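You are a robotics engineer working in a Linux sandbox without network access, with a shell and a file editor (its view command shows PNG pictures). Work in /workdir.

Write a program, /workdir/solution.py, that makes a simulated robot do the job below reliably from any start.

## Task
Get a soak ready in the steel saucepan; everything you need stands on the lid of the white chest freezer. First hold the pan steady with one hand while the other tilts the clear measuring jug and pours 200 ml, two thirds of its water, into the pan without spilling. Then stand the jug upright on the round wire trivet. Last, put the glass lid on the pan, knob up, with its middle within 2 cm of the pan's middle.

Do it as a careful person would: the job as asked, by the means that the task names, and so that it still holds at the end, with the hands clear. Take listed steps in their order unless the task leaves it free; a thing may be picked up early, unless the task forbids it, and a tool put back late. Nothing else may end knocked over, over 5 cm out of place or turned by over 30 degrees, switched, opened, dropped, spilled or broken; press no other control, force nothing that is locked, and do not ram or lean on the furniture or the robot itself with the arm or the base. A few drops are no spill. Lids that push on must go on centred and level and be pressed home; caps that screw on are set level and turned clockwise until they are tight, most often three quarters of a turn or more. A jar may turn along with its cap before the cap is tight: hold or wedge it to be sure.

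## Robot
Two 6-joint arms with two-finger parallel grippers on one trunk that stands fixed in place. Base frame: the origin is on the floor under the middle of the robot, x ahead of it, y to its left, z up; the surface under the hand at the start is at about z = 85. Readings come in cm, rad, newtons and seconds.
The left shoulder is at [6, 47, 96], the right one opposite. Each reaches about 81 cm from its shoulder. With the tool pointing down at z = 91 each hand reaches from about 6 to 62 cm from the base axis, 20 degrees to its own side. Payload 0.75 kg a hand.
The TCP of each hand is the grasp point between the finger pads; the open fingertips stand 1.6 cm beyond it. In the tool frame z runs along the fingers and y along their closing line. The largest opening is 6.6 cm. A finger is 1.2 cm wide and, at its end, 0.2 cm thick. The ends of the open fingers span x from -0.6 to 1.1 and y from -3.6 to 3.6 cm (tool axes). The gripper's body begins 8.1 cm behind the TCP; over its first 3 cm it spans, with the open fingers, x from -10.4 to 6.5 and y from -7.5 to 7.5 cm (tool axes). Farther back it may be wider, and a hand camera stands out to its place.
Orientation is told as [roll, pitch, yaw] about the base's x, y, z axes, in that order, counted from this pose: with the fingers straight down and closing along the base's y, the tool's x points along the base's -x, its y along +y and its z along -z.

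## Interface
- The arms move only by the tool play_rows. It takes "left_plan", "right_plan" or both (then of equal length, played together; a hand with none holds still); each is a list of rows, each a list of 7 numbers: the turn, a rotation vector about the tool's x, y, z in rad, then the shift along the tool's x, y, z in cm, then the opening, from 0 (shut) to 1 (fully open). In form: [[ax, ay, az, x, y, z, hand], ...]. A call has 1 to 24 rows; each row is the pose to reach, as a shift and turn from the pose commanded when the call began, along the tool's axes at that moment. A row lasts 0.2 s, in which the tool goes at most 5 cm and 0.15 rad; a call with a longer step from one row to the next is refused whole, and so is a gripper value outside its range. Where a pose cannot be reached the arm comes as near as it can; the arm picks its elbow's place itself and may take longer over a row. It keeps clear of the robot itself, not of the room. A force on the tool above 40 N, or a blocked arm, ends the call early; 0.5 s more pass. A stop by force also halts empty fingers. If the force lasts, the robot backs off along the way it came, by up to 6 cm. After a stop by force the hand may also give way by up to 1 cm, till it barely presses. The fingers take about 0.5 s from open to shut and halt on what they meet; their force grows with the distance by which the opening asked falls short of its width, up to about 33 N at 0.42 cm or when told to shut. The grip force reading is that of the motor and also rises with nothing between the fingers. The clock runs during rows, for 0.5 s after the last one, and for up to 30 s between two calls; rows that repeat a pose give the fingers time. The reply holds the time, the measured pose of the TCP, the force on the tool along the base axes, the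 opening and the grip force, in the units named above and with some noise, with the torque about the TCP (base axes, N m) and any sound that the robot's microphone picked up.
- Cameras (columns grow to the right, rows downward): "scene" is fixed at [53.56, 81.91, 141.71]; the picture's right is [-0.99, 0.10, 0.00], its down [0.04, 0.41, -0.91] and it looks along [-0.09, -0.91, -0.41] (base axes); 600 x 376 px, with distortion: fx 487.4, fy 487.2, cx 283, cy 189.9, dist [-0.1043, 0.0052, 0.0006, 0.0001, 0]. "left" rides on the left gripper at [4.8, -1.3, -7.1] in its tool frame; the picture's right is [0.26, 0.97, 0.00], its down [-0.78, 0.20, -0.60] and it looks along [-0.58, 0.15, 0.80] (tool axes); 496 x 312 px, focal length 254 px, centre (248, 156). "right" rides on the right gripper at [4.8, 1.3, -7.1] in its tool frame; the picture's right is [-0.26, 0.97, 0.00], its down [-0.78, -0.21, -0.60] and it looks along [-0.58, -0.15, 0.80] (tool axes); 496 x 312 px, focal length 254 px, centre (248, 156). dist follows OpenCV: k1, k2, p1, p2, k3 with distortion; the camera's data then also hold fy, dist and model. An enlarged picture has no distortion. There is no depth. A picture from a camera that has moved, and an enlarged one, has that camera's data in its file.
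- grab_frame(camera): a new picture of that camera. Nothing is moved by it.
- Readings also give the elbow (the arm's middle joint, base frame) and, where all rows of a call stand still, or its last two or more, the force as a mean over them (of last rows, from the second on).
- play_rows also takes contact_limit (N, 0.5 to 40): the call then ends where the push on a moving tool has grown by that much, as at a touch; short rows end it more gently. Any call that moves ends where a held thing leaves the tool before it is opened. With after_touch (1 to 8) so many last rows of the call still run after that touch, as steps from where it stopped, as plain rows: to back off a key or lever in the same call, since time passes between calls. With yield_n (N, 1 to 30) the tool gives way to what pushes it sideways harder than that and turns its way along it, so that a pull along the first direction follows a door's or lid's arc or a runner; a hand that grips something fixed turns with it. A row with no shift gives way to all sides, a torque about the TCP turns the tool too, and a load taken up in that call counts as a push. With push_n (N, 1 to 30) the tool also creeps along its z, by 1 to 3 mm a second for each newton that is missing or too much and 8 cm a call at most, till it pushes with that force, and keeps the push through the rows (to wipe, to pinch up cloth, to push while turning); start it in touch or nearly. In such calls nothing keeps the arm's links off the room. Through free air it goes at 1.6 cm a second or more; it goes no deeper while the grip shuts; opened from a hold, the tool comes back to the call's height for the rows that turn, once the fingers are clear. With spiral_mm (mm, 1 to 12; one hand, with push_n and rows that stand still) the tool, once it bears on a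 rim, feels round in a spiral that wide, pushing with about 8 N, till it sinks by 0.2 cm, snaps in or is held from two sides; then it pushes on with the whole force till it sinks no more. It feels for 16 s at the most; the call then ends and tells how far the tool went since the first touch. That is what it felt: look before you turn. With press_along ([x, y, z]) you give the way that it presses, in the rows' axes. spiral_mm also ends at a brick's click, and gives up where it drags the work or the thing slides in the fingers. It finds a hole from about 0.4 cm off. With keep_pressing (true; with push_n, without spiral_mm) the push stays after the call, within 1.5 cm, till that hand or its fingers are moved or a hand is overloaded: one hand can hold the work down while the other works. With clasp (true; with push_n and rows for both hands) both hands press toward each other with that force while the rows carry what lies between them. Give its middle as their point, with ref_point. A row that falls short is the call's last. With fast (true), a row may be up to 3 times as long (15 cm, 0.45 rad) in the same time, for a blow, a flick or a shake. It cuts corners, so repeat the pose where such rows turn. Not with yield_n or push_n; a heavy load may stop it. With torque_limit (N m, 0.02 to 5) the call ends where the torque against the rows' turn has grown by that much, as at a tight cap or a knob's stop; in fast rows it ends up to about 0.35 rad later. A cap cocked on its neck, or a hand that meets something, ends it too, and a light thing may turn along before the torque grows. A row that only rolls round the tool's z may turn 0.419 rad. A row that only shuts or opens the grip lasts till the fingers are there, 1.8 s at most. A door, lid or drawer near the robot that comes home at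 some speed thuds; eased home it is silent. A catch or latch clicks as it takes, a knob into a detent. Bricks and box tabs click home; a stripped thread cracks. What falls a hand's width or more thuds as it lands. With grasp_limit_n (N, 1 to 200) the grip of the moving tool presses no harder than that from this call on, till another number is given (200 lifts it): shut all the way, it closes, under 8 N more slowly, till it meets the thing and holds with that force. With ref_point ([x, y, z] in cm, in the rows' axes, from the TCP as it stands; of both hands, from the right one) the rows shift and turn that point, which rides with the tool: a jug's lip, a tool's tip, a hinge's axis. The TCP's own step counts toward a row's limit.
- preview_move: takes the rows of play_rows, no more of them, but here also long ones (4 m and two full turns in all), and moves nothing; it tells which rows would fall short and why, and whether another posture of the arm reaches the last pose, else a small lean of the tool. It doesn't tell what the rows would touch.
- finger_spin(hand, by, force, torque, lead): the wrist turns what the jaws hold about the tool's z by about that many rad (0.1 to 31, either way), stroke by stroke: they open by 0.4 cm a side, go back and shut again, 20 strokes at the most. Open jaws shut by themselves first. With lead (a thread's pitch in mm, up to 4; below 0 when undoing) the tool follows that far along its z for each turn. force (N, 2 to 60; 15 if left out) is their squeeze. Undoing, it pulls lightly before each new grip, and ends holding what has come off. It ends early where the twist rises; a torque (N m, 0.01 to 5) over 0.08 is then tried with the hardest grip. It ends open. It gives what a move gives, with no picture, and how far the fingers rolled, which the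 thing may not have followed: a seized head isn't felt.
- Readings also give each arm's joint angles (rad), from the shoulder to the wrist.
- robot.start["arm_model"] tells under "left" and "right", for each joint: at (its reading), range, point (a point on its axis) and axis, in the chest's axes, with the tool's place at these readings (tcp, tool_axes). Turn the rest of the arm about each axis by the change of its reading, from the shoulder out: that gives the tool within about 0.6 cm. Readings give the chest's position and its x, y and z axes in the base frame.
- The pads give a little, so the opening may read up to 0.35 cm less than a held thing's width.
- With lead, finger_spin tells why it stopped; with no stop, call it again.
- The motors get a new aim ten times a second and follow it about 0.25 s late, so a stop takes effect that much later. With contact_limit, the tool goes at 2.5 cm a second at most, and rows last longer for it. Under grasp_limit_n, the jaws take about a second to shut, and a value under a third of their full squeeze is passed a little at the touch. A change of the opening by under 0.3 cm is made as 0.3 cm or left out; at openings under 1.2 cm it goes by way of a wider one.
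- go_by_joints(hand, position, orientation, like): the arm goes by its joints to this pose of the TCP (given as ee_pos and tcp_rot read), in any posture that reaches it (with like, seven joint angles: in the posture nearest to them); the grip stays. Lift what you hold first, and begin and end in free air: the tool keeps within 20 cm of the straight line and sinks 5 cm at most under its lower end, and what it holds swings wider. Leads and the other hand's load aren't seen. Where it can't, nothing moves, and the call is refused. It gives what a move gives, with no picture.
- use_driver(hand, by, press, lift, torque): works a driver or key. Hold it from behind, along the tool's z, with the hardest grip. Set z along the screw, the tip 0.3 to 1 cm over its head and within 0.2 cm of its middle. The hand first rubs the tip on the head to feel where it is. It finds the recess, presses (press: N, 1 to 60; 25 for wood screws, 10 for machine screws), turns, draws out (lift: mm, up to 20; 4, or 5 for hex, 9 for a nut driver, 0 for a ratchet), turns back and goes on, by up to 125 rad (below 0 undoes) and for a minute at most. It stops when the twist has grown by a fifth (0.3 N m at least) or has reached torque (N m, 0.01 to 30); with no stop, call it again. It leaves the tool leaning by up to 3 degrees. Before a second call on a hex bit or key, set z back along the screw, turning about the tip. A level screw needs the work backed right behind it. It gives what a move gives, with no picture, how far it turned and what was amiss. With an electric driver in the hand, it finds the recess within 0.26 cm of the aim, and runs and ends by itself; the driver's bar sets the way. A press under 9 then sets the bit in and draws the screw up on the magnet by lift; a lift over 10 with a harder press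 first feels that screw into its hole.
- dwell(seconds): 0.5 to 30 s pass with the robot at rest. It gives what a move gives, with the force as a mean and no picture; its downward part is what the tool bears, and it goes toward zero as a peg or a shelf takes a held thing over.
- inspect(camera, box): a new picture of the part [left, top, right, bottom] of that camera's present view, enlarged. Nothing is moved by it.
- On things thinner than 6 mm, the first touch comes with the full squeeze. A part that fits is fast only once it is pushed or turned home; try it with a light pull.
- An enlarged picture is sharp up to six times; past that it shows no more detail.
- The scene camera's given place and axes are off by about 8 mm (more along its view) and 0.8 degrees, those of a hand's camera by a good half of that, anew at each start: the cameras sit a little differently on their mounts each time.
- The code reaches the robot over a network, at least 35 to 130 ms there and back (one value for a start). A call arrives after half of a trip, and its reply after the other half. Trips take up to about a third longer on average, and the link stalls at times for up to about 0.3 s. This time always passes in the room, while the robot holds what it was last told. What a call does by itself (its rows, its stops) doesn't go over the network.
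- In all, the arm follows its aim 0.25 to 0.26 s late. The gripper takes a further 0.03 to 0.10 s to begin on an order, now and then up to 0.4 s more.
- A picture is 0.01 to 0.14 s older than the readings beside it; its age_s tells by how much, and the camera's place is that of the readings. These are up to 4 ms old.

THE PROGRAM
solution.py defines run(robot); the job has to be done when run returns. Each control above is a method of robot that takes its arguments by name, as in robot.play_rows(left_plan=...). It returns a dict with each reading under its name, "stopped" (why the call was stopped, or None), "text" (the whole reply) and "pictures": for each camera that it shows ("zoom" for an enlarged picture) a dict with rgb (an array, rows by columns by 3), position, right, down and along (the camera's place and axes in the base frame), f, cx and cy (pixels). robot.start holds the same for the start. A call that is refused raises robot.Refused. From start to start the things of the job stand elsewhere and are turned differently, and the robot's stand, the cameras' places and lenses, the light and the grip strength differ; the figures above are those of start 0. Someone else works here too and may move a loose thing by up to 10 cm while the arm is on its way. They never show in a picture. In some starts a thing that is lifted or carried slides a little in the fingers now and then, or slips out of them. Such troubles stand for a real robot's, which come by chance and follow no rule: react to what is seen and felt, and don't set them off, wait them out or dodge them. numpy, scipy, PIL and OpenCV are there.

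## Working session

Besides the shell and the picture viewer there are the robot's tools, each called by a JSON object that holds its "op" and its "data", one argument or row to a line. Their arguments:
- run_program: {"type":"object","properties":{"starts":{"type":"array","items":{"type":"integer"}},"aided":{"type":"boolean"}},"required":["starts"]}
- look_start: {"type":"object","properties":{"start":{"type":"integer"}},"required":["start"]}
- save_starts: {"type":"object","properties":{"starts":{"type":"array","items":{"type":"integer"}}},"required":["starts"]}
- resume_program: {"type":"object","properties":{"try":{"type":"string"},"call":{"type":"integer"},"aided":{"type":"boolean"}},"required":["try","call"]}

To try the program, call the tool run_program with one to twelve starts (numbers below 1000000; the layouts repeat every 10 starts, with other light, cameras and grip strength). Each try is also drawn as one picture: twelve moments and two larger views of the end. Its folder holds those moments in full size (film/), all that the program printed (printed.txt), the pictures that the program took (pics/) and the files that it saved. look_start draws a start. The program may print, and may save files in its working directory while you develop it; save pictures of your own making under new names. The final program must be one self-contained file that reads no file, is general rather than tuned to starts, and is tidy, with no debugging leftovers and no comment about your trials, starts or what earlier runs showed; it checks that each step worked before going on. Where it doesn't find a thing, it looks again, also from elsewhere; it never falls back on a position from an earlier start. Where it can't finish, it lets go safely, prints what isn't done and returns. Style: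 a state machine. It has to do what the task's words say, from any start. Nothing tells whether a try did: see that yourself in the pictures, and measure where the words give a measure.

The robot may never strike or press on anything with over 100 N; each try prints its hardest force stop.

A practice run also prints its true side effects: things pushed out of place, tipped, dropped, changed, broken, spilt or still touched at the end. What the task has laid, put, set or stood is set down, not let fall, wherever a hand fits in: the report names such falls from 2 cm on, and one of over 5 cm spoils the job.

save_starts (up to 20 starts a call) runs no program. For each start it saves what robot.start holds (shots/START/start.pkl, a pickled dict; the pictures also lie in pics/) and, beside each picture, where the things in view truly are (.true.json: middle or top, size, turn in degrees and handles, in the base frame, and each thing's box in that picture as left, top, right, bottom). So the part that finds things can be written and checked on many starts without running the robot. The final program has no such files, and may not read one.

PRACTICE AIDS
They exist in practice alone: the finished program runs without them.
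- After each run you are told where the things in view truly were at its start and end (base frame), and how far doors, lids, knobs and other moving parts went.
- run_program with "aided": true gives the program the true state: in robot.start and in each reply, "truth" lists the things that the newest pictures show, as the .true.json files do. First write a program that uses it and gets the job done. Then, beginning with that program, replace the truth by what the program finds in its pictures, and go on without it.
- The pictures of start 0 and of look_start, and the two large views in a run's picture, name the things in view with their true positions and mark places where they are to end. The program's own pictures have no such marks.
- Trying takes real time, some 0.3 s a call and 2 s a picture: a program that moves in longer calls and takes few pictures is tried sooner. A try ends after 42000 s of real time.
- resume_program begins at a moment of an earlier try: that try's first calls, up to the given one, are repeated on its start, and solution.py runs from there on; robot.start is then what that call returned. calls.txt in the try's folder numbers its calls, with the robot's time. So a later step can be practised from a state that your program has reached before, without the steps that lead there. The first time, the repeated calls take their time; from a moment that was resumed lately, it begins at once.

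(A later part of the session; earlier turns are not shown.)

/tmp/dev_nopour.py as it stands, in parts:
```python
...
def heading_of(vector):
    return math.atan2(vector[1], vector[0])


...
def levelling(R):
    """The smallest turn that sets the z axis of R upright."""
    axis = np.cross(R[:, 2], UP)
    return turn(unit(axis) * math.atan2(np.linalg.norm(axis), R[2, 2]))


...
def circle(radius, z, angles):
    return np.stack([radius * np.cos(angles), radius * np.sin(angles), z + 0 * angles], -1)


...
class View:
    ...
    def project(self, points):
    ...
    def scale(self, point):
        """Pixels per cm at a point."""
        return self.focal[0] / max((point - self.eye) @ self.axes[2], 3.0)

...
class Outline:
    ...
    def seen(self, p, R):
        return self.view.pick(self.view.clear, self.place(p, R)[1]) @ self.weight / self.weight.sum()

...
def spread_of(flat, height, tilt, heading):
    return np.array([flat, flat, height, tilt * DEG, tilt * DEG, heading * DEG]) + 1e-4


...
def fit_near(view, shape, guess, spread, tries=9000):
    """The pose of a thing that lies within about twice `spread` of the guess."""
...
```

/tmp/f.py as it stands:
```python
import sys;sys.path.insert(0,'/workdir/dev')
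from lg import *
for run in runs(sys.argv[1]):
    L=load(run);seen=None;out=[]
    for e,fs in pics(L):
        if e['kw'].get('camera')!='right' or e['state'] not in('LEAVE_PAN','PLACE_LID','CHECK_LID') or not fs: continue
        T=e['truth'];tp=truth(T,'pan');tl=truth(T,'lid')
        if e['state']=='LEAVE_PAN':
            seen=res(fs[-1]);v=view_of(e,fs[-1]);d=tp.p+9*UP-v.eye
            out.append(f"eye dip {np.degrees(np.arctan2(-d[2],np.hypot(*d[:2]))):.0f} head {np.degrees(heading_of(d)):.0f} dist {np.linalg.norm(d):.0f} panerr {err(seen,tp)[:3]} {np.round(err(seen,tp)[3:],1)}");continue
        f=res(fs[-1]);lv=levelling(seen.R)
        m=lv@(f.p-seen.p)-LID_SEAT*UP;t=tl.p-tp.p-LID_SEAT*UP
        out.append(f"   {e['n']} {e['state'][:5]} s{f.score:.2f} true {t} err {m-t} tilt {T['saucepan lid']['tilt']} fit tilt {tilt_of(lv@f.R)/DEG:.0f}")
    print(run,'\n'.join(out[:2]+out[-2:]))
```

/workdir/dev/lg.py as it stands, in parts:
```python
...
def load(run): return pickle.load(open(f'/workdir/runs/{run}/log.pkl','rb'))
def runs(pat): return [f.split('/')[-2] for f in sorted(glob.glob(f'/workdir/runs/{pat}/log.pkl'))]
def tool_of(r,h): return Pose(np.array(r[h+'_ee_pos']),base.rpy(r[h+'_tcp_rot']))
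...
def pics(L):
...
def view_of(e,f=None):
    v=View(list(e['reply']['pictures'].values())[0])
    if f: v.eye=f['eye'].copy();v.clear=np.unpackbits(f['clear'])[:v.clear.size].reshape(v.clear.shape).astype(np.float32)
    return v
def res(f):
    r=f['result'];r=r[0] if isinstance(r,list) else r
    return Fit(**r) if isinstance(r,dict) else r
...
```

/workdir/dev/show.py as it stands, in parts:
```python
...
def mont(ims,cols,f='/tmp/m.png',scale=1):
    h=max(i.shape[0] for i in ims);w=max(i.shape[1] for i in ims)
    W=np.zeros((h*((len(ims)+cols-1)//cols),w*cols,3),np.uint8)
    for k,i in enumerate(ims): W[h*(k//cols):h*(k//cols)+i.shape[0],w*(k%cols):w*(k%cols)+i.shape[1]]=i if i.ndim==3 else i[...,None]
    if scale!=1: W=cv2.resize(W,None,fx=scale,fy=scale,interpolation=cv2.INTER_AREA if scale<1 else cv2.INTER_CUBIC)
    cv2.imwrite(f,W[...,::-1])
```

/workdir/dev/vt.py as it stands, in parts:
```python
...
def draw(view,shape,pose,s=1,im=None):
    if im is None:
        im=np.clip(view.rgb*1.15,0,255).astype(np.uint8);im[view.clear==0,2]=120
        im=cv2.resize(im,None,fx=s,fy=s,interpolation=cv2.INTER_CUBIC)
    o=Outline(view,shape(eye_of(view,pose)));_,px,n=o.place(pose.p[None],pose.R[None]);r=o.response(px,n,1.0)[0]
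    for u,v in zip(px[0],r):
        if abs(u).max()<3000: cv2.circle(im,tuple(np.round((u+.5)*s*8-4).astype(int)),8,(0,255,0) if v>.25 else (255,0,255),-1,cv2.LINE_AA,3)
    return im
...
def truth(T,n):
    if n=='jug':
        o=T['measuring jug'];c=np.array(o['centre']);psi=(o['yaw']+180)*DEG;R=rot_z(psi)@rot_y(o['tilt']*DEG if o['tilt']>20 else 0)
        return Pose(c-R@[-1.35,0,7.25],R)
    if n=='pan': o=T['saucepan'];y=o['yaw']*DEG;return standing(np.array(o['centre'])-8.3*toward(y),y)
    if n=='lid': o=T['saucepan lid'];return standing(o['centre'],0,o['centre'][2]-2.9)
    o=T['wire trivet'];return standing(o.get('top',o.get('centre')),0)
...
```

```bash
cd /workdir && cat > /tmp/sd.py <<'E'
import sys;sys.path.insert(0,'/workdir/dev')
from lg import *
# set-down traces: commanded z change, measured z, force
for run in runs(sys.argv[1]):
    L=[e for e in load(run) if e['kind']=='call']
    for st,h in (('PLACE_JUG','right'),('PLACE_LID','left')):
        out=[];prev=None;cum=0
        for i,e in enumerate(L):
            if e['state']!=st or e['name']!='play_rows' or h+'_plan' not in e['kw']: continue
            rows=np.array(e['kw'][h+'_plan']);t=tool_of(e['last'],h);b=tool_of(L[i-1]['last'],h)
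            d=t.R@rows[-1,3:6]
            if rows[-1,6]>0:
                if out: print(run[-3:],st[6:],' '.join(out[-9:]),f'open z{t.p[2]:.1f}')
                out=[];continue
            out.append(f"[{d[2]:.1f}>{t.p[2]-b.p[2]:.1f} z{t.p[2]:.1f} F{e['last'][h+'_ft_force'][2]:.0f}]")
E
python3 /tmp/sd.py '008*'
```

```text
100 JUG [0.2>-0.2 z98.4 F-4] [0.4>-0.1 z98.3 F-6] [-2.0>-0.5 z97.7 F2] [-0.6>-0.5 z97.2 F1] [-0.6>-0.6 z96.6 F3] [-0.6>-0.7 z95.9 F1] [-0.6>-0.3 z95.6 F2] [-0.6>-0.1 z95.6 F6] [0.6>-0.0 z95.6 F2] open z95.6
100 LID [-0.8>-0.8 z102.8 F-8] [-1.6>-1.0 z101.8 F4] [-0.6>-0.5 z101.3 F5] [-0.6>-0.5 z100.8 F4] [-0.6>-0.6 z100.1 F4] [-0.6>-0.7 z99.5 F5] [-0.6>-0.2 z99.2 F6] [-0.6>-0.2 z99.0 F9] [0.5>-0.0 z99.0 F-0] open z98.9
101 JUG [-2.4>-1.9 z99.1 F0] [-0.5>-0.3 z98.7 F-0] [-2.0>-2.0 z96.8 F1] [-0.6>-0.7 z96.0 F2] [-0.6>-0.6 z95.4 F2] [-0.6>-0.0 z95.4 F4] [-0.6>-0.0 z95.3 F7] [0.7>-0.1 z95.3 F3] open z95.2
101 LID [13.9>9.0 z98.9 F3] open z98.9
101 LID [-1.7>-0.3 z102.8 F4] [-0.6>-0.5 z102.3 F4] [-0.6>-0.4 z101.9 F5] [-0.6>-0.6 z101.4 F5] [-0.6>-0.5 z100.8 F5] [-0.6>-0.6 z100.2 F5] [-0.6>-0.5 z99.7 F6] [-0.6>-0.4 z99.3 F7] [0.5>-0.1 z99.2 F-3] open z99.2
102 JUG [-1.2>-3.4 z97.9 F-11] [2.3>2.3 z100.2 F-11] [-2.0>0.1 z100.3 F-2] [-0.6>-0.0 z100.3 F0] [-0.6>-0.5 z99.7 F2] [-0.6>-0.5 z99.3 F2] [0.5>-0.1 z99.1 F-3] open z99.1
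102 LID [-2.8>-1.8 z102.7 F5] [-0.6>-0.7 z101.9 F4] [-0.6>-0.6 z101.3 F5] [-0.6>-0.8 z100.5 F5] [-0.6>-0.3 z100.2 F6] [-0.6>-0.3 z100.0 F6] [-0.6>-0.3 z99.7 F10] [-0.6>-0.1 z99.6 F11] [0.8>-0.1 z99.5 F1] open z99.0
103 JUG [-1.5>-1.3 z99.0 F1] [-0.1>-0.0 z99.0 F-0] [-2.0>-1.7 z97.3 F2] [-0.6>-0.7 z96.6 F2] [-0.6>-0.5 z96.1 F2] [-0.6>-0.1 z96.0 F5] [-0.6>-0.0 z96.0 F8] [0.8>-0.0 z96.0 F2] open z96.0
103 LID [-2.0>-1.3 z102.5 F4] [-0.6>-0.7 z101.9 F6] [-0.6>-0.5 z101.3 F6] [-0.6>-0.6 z100.7 F5] [-0.6>-0.7 z100.0 F5] [-0.6>-0.3 z99.8 F6] [-0.6>-0.1 z99.6 F9] [-0.6>0.0 z99.6 F15] [0.9>0.0 z99.6 F1] open z99.6
104 JUG [-1.1>-1.0 z99.1 F-2] [-0.1>-0.1 z99.0 F-2] [-2.0>-1.5 z97.5 F2] [-0.6>-0.5 z97.0 F2] [-0.6>-0.6 z96.4 F2] [-0.6>-0.1 z96.3 F5] [-0.6>-0.0 z96.2 F7] [0.8>-0.0 z96.2 F2] open z96.0
104 LID [-0.5>-0.3 z103.8 F-1] [-2.3>-1.2 z102.5 F2] [-0.6>-0.4 z102.1 F2] [-0.6>-0.4 z101.8 F3] [-0.6>-0.3 z101.5 F4] [-0.6>-0.3 z101.2 F4] [-0.6>-0.5 z100.6 F4] [-0.6>-0.4 z100.2 F6] [0.9>-0.2 z100.0 F-6] open z100.2
105 JUG [-1.6>-3.4 z96.6 F-10] [2.1>1.4 z98.0 F-13] [0.7>0.4 z98.4 F-14] [-2.0>0.4 z98.7 F-4] [-0.6>-0.0 z98.7 F1] [-0.6>0.0 z98.7 F3] [0.8>-0.2 z98.6 F-3] open z98.6
105 LID [-0.1>0.5 z103.9 F-10] [-3.3>-1.9 z102.0 F5] [-0.6>-0.6 z101.4 F5] [-0.6>-0.6 z100.8 F5] [-0.6>-0.6 z100.2 F5] [-0.6>-0.3 z99.9 F5] [-0.6>-0.5 z99.4 F6] [-0.6>-0.1 z99.3 F12] [0.7>0.0 z99.3 F2] open z99.3
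106 JUG [-1.1>-1.3 z99.0 F-2] [0.1>-0.1 z98.8 F-2] [-2.0>-1.0 z97.9 F1] [-0.6>-0.6 z97.2 F2] [-0.6>-0.6 z96.6 F2] [-0.6>-0.3 z96.3 F3] [-0.6>-0.0 z96.3 F6] [0.6>-0.0 z96.3 F2] open z96.3
106 LID [-3.3>-1.7 z102.3 F4] [-0.6>-0.6 z101.7 F3] [-0.6>-0.7 z101.0 F4] [-0.6>-0.6 z100.5 F4] [-0.6>-0.5 z99.9 F4] [-0.6>-0.7 z99.3 F4] [-0.6>-0.1 z99.2 F6] [-0.6>-0.1 z99.0 F8] [0.6>-0.0 z99.0 F2] open z98.8
107 JUG [-0.4>-0.5 z99.1 F-1] [0.2>0.2 z99.3 F-2] [-2.0>-1.6 z97.6 F0] [-0.6>-0.2 z97.4 F2] [-0.6>-0.6 z96.8 F2] [-0.6>-0.0 z96.8 F4] [0.7>-0.0 z96.8 F-1] open z96.8
107 LID [-2.3>-1.5 z103.6 F2] [0.0>-0.7 z102.9 F-1] [0.7>0.2 z103.1 F-9] [-2.0>-0.6 z102.5 F1] [-0.6>-0.5 z102.0 F2] [-0.6>-0.4 z101.6 F2] [-0.6>-0.1 z101.5 F3] [-0.6>-0.4 z101.1 F4] [0.7>-0.2 z101.0 F-6] open z101.0
108 JUG [-1.9>-2.0 z100.0 F-0] [0.2>0.4 z100.4 F1] [-2.0>-1.4 z99.0 F3] [-0.6>-0.8 z98.2 F1] [-0.6>-0.3 z97.8 F4] [-0.6>-0.0 z97.8 F6] [-0.6>-0.0 z97.8 F9] [0.8>-0.0 z97.7 F2] open z97.6
108 LID [-1.2>-0.6 z102.7 F4] [-0.6>-0.5 z102.1 F4] [-0.6>-0.6 z101.5 F4] [-0.6>-0.6 z101.0 F5] [-0.6>-0.7 z100.3 F5] [-0.6>-0.5 z99.8 F5] [-0.6>-0.1 z99.7 F8] [-0.6>-0.0 z99.6 F9] [0.8>-0.1 z99.5 F0] open z99.6
108 LID [-2.4>-2.3 z103.2 F-5] [0.1>-1.8 z101.5 F-4] [1.8>2.0 z103.5 F-5] [-3.3>-1.7 z101.8 F2] [-0.6>-0.2 z101.6 F3] [-0.6>-0.3 z101.2 F4] [-0.6>-0.6 z100.7 F3] [-0.6>-0.4 z100.2 F5] [0.6>-0.1 z100.1 F-3] open z100.2
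109 JUG [-1.0>-0.3 z101.2 F2] [-0.6>-0.7 z100.5 F1] [-2.0>-1.8 z98.6 F2] [-0.6>-0.7 z97.9 F3] [-0.6>-0.2 z97.7 F3] [-0.6>-0.1 z97.7 F7] [0.6>-0.0 z97.6 F2] open z97.6
109 LID [0.0>-0.2 z103.5 F-6] [0.2>-0.0 z103.5 F-4] [-2.5>-1.6 z101.9 F3] [-0.6>-0.4 z101.5 F2] [-0.6>-0.3 z101.3 F4] [-0.6>-0.6 z100.7 F4] [-0.6>-0.6 z100.1 F5] [-0.6>-0.2 z99.9 F6] [0.7>-0.1 z99.8 F-3] open z99.8
```

```bash
cd /workdir && python3 /tmp/f.py '008*'
```

```text
008_start100 eye dip 34 head 49 dist 38 panerr [0.03 1.55 1.22] [ 1.8 -1.6  0.4]
   134 PLACE s0.52 true [-1.    0.44  4.5 ] err [ 1.2   1.29 -1.99] tilt 2 fit tilt 4
   137 PLACE s0.48 true [-1.3  -1.46  4.6 ] err [ 1.22  1.24 -2.02] tilt 2 fit tilt 4
   150 CHECK s0.62 true [-0.8  -1.06  0.4 ] err [ 1.15  1.3  -0.95] tilt 8 fit tilt 1
008_start101 eye dip 33 head 51 dist 39 panerr [-0.69  1.04  0.46] [ 2.8  1.7 -2.7]
   134 PLACE s0.51 true [-0.4 -0.5  4.7] err [ 1.56  1.36 -2.14] tilt 3 fit tilt 4
   142 PLACE s0.51 true [-1.2 -1.2  4.7] err [ 1.41  1.34 -2.  ] tilt 3 fit tilt 4
   156 CHECK s0.64 true [-1.  -0.9  0.4] err [ 0.58  0.72 -0.54] tilt 7 fit tilt 3
008_start102 eye dip 33 head 48 dist 40 panerr [0.37 0.85 0.97] [ 0.5 -1.9  0.6]
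   113 PLACE s0.48 true [-0.5  1.4  5.1] err [ 1.41  0.82 -1.93] tilt 5 fit tilt 4
   120 PLACE s0.46 true [-1.1 -0.3  5.4] err [ 1.15  0.47 -1.65] tilt 4 fit tilt 4
   134 CHECK s0.64 true [-0.7 -0.2  0.4] err [ 0.07  0.17 -0.36] tilt 5 fit tilt 4
008_start103 eye dip 34 head 48 dist 41 panerr [-1.1   0.03 -0.84] [-0.1  0.7  0.9]
   137 PLACE s0.47 true [-0.9   0.64  4.9 ] err [ 1.37  1.09 -1.91] tilt 2 fit tilt 4
   140 PLACE s0.48 true [-1.4  -1.06  4.9 ] err [ 1.43  0.98 -1.88] tilt 1 fit tilt 4
   154 CHECK s0.63 true [-0.8  -0.96  0.4 ] err [ 1.14  0.94 -0.73] tilt 7 fit tilt 2
008_start104 eye dip 33 head 49 dist 39 panerr [ 1.06 -0.35 -0.19] [ 0.7 -0.  -3.2]
   107 PLACE s0.41 true [ 1.  -0.5  5. ] err [ 0.14  0.08 -1.2 ] tilt 3 fit tilt 5
   113 PLACE s0.43 true [-0.8 -0.2  4.7] err [ 0.71  0.12 -1.37] tilt 3 fit tilt 4
   126 CHECK s0.57 true [-1.1  0.1  0.4] err [ 0.63  0.47 -0.44] tilt 7 fit tilt 2
008_start105 eye dip 32 head 51 dist 40 panerr [-0.07 -0.26 -0.61] [ 1.   2.7 -4.6]
   137 PLACE s0.46 true [1.2 0.5 5.2] err [-1.37 -2.03  0.47] tilt 6 fit tilt 5
   146 PLACE s0.40 true [1.  1.9 5.3] err [ 0.92 -0.15 -1.02] tilt 6 fit tilt 4
   159 CHECK s0.59 true [0.6 1.1 0.4] err [-0.44 -1.21  0.4 ] tilt 7 fit tilt 2
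008_start106 eye dip 34 head 46 dist 40 panerr [ 0.03 -0.57 -0.31] [ 0.6  1.1 -3.2]
   112 PLACE s0.46 true [ 0.5 -0.4  4.9] err [ 1.37  0.54 -1.83] tilt 2 fit tilt 3
   121 PLACE s0.46 true [-1.3 -0.5  5.8] err [ 0.89  0.36 -1.54] tilt 1 fit tilt 3
   135 CHECK s0.71 true [-1.  -0.3  0.4] err [-0.04 -0.16 -0.15] tilt 6 fit tilt 6
008_start107 eye dip 33 head 51 dist 39 panerr [ 0.65 -0.3  -0.03] [ 0.  -0.7 -0.8]
   137 PLACE s0.35 true [ 0.3 -0.2  5.1] err [ 0.55  0.66 -1.57] tilt 5 fit tilt 5
   140 PLACE s0.43 true [-0.6 -0.5  4.7] err [ 0.76  0.47 -1.69] tilt 3 fit tilt 5
   151 CHECK s0.68 true [-0.5 -0.2  0.3] err [-0.01 -0.02 -0.08] tilt 3 fit tilt 3
008_start108 eye dip 33 head 49 dist 38 panerr [ 0.58 -2.25 -1.46] [-1.9  0.8 -2.6]
   164 PLACE s0.42 true [ 0.7  -0.74  4.8 ] err [ 0.94  0.14 -1.69] tilt 3 fit tilt 5
   237 PLACE s0.46 true [-0.5   0.06  4.9 ] err [ 0.46  0.02 -0.64] tilt 11 fit tilt 6
   248 CHECK s0.68 true [-0.8  -0.14  0.4 ] err [ 0.01 -0.14 -0.16] tilt 6 fit tilt 5
008_start109 eye dip 34 head 47 dist 39 panerr [ 1.31 -0.85 -1.56] [-3.3 -2.3  2.9]
   141 PLACE s0.44 true [0.   0.34 4.4 ] err [ 0.64  0.05 -1.19] tilt 3 fit tilt 4
   149 PLACE s0.44 true [-0.6  -0.06  4.6 ] err [ 0.45 -0.   -1.05] tilt 2 fit tilt 4
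   161 CHECK s0.55 true [-0.5  0.   0.4] err [ 0.67  0.28 -0.02] tilt 3 fit tilt 5
```

```bash
cd /workdir && cat > /tmp/g.py <<'E'
import sys;sys.path.insert(0,'/workdir/dev')
from lg import *
ims=[]
for run,ns in (('008_start100',(137,150)),('008_start103',(140,154))):
    L=load(run)
    for e,fs in pics(L):
        if e['kw'].get('camera')!='right' or not fs: continue
        if e['state']=='LEAVE_PAN': seen=res(fs[-1])
        if e['n'] in ns:
            f=res(fs[-1]);v=view_of(e,fs[-1]);T=e['truth'];tp=truth(T,'pan');tl=truth(T,'lid')
            s=4;im=draw(v,lid,f,s);im=draw(v,pan,seen,s,im)
            c=((v.project(seen.p+9*UP)+.5)*s).astype(int)
            ims.append(im[max(c[1]-260,0):c[1]+200,max(c[0]-330,0):c[0]+330][:460,:660])
mont(ims,2)
E
python3 /tmp/g.py
```

```text
(no output)
```

View /tmp/m.png

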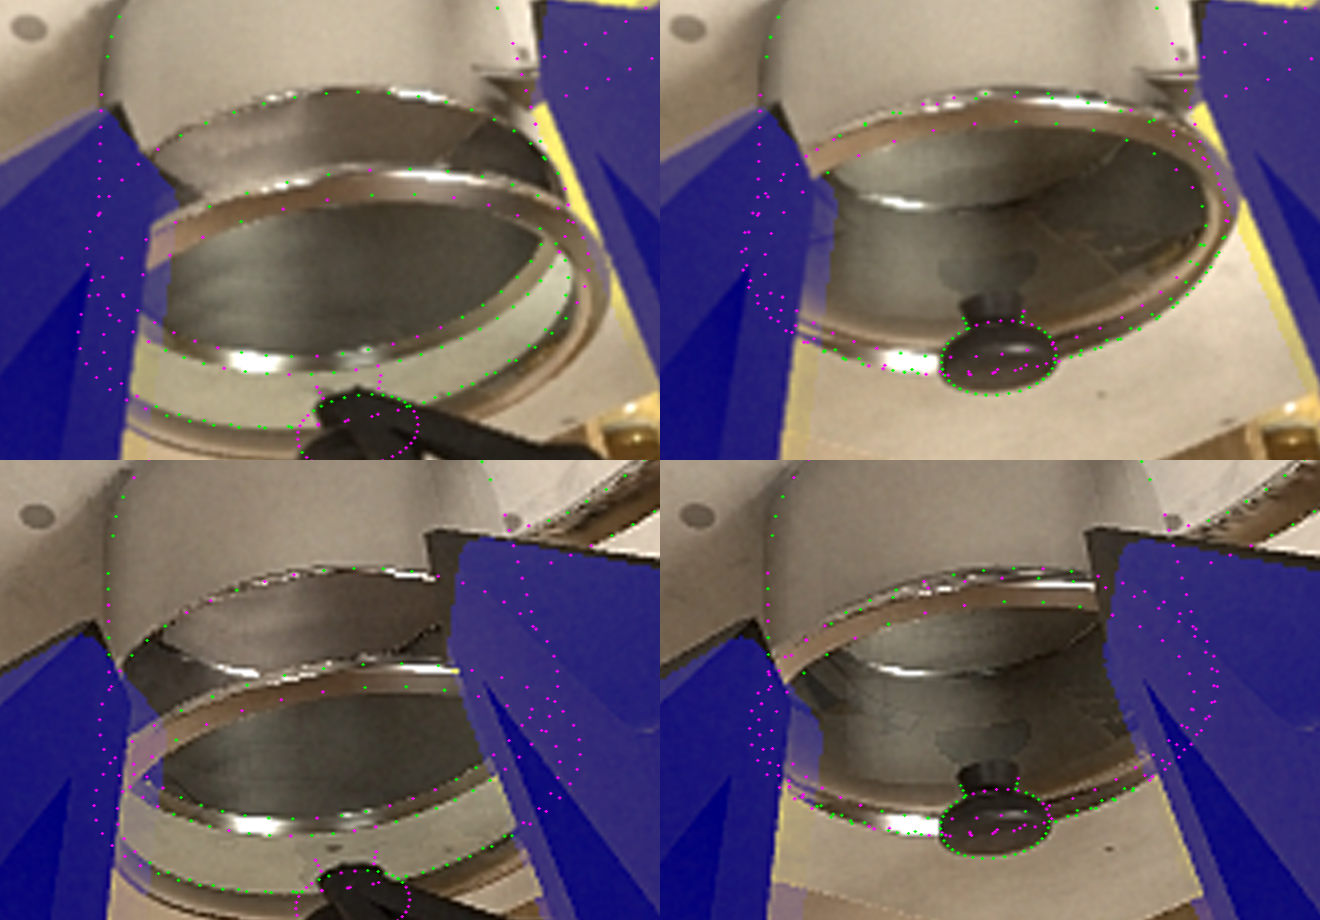

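```bash
cd /workdir && cat > /tmp/h.py <<'E'
import sys;sys.path.insert(0,'/workdir/dev')
from lg import *
ims=[]
for run in ('008_start100','008_start101','008_start103'):
    L=load(run);got=0
    for e,fs in pics(L):
        if fs and fs[-1]['shape']=='lid' and fs[-1]['fn']=='fit_near' and (e['name']=='inspect' and e['state']=='SURVEY' and got==0 or e['kw'].get('camera')=='left' and got==1):
            f=res(fs[-1]);v=view_of(e,fs[-1]);d=f.p-v.eye;print(run,e['n'],f.score,np.degrees(np.arctan2(-d[2],np.hypot(*d[:2]))),np.linalg.norm(d),v.size)
            s=640/(22*v.scale(f.p));im=draw(v,lid,f,s);c=((v.project(f.p+2*UP)+.5)*s).astype(int)
            im=np.pad(im,((300,300),(400,400),(0,0)));ims.append(im[c[1]+300-210:c[1]+300+210,c[0]+400-320:c[0]+400+320]);got+=1
mont(ims,2)
E
python3 /tmp/h.py
```

```text
008_start100 8 0.8048656795974495 29.604980849085752 127.65559961591082 (600, 377)
008_start100 100 0.6964839667827473 45.44108044828087 35.25515411132942 (496, 312)
008_start101 8 0.8352346715379368 37.11883722993026 99.63069036065173 (600, 377)
008_start101 94 0.7613112350256909 50.12612849400986 36.117513224938065 (496, 312)
008_start103 8 0.754596767062049 24.477431994638078 111.27750536293847 (600, 377)
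008_start103 119 0.7286959613909095 48.820887168812284 34.96680268172046 (496, 312)
```

View /tmp/m.png

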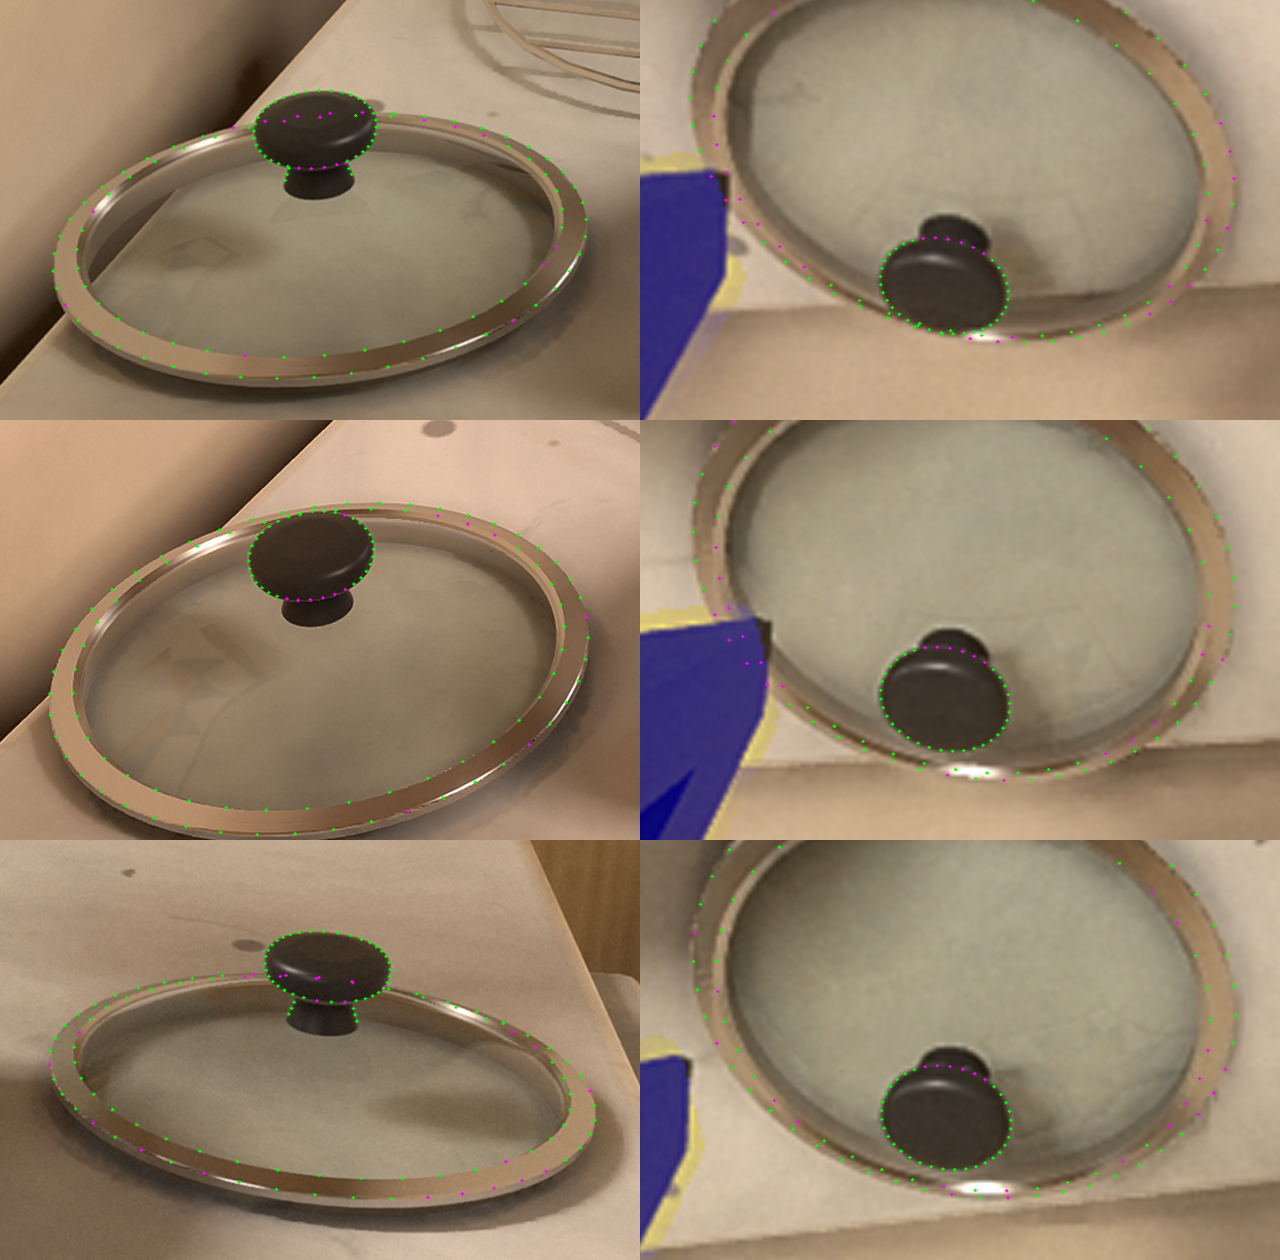

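```bash
cd /workdir && cat > /tmp/i.py <<'E'
import sys;sys.path.insert(0,'/workdir/dev')
from lg import *
def band(eye,rf=8.15,zf=0.0,zn=0.8):
    front=heading_of(eye)
    near=front+np.linspace(-1.2,1.2,19);far=front+np.pi+np.linspace(-1.1,1.1,17)
    return [Stroke(circle(9.0,0.98,front+np.linspace(1.2,2*np.pi-1.2,31)),EDGE,1.0),Stroke(circle(8.97,zn,near),EDGE,1.0),
            Stroke(circle(8.2,1.27,front+np.linspace(-1.6,1.6,25)),EDGE,1.0),Stroke(circle(rf,zf,far),EDGE,1.0)]
data=[]
for run in runs(sys.argv[1]):
    for e,fs in pics(load(run)):
        if e['kw'].get('camera')!='right' or e['state'] not in('LEAVE_PAN','PLACE_LID') or not fs: continue
        if e['state']=='LEAVE_PAN': seen=res(fs[-1]);continue
        if fs[-1]['shape']!='lid': continue
        T=e['truth'];t=truth(T,'lid').p-truth(T,'pan').p
        data.append((run,view_of(e,fs[-1]),seen,Pose(**{k:fs[-1]['args'][0][k] for k in 'pR'}),t))
for name,sh in (('old',lid),('band',band),('rf8.0',partial(band,rf=8.0)),('rf8.3',partial(band,rf=8.3)),('zn.65',partial(band,zn=.65))):
    E=[]
    for run,v,seen,guess,t in data:
        f=fit_near(v,sh,guess,spread_of(1.5,1.2,3,.1),4000);E.append(np.r_[levelling(seen.R)@(f.p-seen.p)-t,f.score])
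    E=np.array(E);print(name,len(E),'mean',E.mean(0),'sd',E.std(0),'max',np.hypot(E[:,0],E[:,1]).max().round(2))
E
python3 /tmp/i.py '008*'
```

```text
old 38 mean [ 0.79  0.45 -1.48  0.45] sd [0.63 0.8  0.63 0.04] max 2.6
band 38 mean [ 0.15 -0.49 -0.1   0.54] sd [0.3  0.71 0.32 0.09] max 2.83
rf8.0 38 mean [ 0.16 -0.46 -0.11  0.54] sd [0.3  0.68 0.37 0.09] max 2.36
rf8.3 38 mean [ 0.1  -0.49 -0.1   0.54] sd [0.39 0.77 0.33 0.09] max 2.79
zn.65 38 mean [ 0.19 -0.35 -0.15  0.54] sd [0.28 0.78 0.5  0.08] max 2.66
```

```bash
cd /workdir && cat >> /tmp/i.py <<'E'
ims=[]
for run,v,seen,guess,t in data:
    f=fit_near(v,band,guess,spread_of(1.5,1.2,3,.1),4000);e=levelling(seen.R)@(f.p-seen.p)-t
    print(run[-3:],t,e,round(f.score,2),round(f.seen,2),'pan',round(seen.score,2),round(seen.seen,2))
    if np.hypot(*e[:2])>1.1 and len(ims)<6:
        s=3;im=draw(v,band,f,s);im=draw(v,pan,seen,s,im);c=((v.project(seen.p+9*UP)+.5)*s).astype(int)
        im=np.pad(im,((300,300),(400,400),(0,0)));ims.append(im[c[1]+300-230:c[1]+300+190,c[0]+400-320:c[0]+400+320])
mont(ims,2)
E
sed -i "s/^for name,sh in (.*/for name,sh in ():/" /tmp/i.py; python3 /tmp/i.py '008*'
```

```text
100 [-1.    0.44 13.1 ] [ 0.29  0.1  -0.19] 0.63 0.76 pan 0.69 0.56
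100 [-1.3  -1.46 13.2 ] [ 0.27  0.06 -0.18] 0.62 0.71 pan 0.69 0.56
101 [-0.4 -0.5 13.3] [ 0.21 -0.07 -0.11] 0.66 0.63 pan 0.7 0.61
101 [-1.7 -1.3 12.9] [ 0.05 -0.13 -0.05] 0.65 0.59 pan 0.7 0.61
101 [-1.  -1.  13.4] [ 0.25 -0.05 -0.18] 0.63 0.61 pan 0.7 0.61
101 [-1.2 -1.2 13.3] [ 0.3   0.04 -0.12] 0.64 0.61 pan 0.7 0.61
102 [-0.5  1.4 13.7] [ 0.86 -0.89 -0.18] 0.5 0.78 pan 0.65 0.6
102 [-1.5 -0.8 14.1] [ 0.07 -0.28  0.04] 0.62 0.67 pan 0.65 0.6
102 [-1.2 -0.8 14.2] [-0.32 -1.48  0.43] 0.58 0.68 pan 0.65 0.6
102 [-1.1 -0.3 14. ] [ 0.02 -0.24  0.08] 0.61 0.7 pan 0.65 0.6
103 [-0.9   0.64 13.5 ] [ 0.68  0.17 -0.34] 0.64 0.56 pan 0.68 0.68
103 [-1.4  -1.06 13.5 ] [ 0.47 -0.15 -0.12] 0.6 0.52 pan 0.68 0.68
104 [ 1.  -0.5 13.6] [ 0.12 -0.12 -0.07] 0.55 0.66 pan 0.65 0.7
104 [-0.3 -0.1 13.1] [-0.04 -0.24  0.13] 0.48 0.64 pan 0.65 0.7
104 [-0.8 -0.2 13.3] [-0.19 -0.91  0.22] 0.42 0.62 pan 0.65 0.7
105 [ 1.2  0.5 13.8] [-0.12 -0.86 -0.35] 0.46 0.65 pan 0.64 0.61
105 [ 1.   2.2 13.3] [-0.03 -1.31  0.39] 0.45 0.64 pan 0.64 0.61
105 [ 0.1  1.  13.2] [-0.59 -1.29 -0.05] 0.44 0.57 pan 0.64 0.61
105 [ 1.   1.9 13.9] [-0.09 -1.76  0.49] 0.45 0.67 pan 0.64 0.61
106 [ 0.5 -0.4 13.5] [ 0.31  0.03 -0.11] 0.59 0.57 pan 0.66 0.62
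106 [-1.4 -0.5 13.5] [-0.05 -0.   -0.01] 0.54 0.48 pan 0.66 0.62
106 [-0.9 -0.5 14.6] [ 0.03 -0.14  0.1 ] 0.57 0.51 pan 0.66 0.62
106 [-1.3 -0.5 14.4] [ 0.   -0.02  0.11] 0.57 0.49 pan 0.66 0.62
107 [ 0.3 -0.2 13.7] [-0.05 -0.64  0.15] 0.57 0.69 pan 0.67 0.65
107 [-0.6 -0.5 13.3] [-0.2  -0.76  0.21] 0.59 0.69 pan 0.67 0.65
108 [ 0.7  -0.74 13.4 ] [ 0.4  -0.2  -0.69] 0.44 0.58 pan 0.68 0.77
108 [-1.2  -0.24 13.2 ] [ 0.37  0.03 -0.24] 0.49 0.53 pan 0.68 0.77
108 [-0.9  -0.24 13.6 ] [-0.   -0.65 -0.16] 0.43 0.53 pan 0.68 0.77
108 [ 1.2  -0.64 13.1 ] [-0.1   0.1  -0.13] 0.63 0.71 pan 0.68 0.77
108 [-0.9  -1.64 12.8 ] [ 0.31  0.17 -0.35] 0.55 0.69 pan 0.68 0.77
108 [-1.   -1.04 12.9 ] [ 0.29  0.44 -0.52] 0.54 0.63 pan 0.68 0.77
108 [-0.1  -1.24 13.3 ] [-0.22  0.23 -0.1 ] 0.66 0.68 pan 0.68 0.77
108 [ 1.2  -0.54 13.4 ] [ 0.32 -0.27 -0.43] 0.64 0.69 pan 0.54 0.78
108 [-0.5   0.06 13.5 ] [ 0.66 -0.05 -0.66] 0.6 0.71 pan 0.54 0.78
109 [ 0.    0.34 13.  ] [ 0.46 -1.38 -0.84] 0.37 0.65 pan 0.64 0.84
109 [-0.6   0.04 12.7 ] [ 0.39 -1.53 -0.37] 0.41 0.63 pan 0.64 0.84
109 [-0.7  -0.56 13.4 ] [ 0.56 -1.66 -0.3 ] 0.36 0.65 pan 0.64 0.84
109 [-0.6  -0.06 13.2 ] [ 0.03 -2.83  0.75] 0.38 0.63 pan 0.64 0.84
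```

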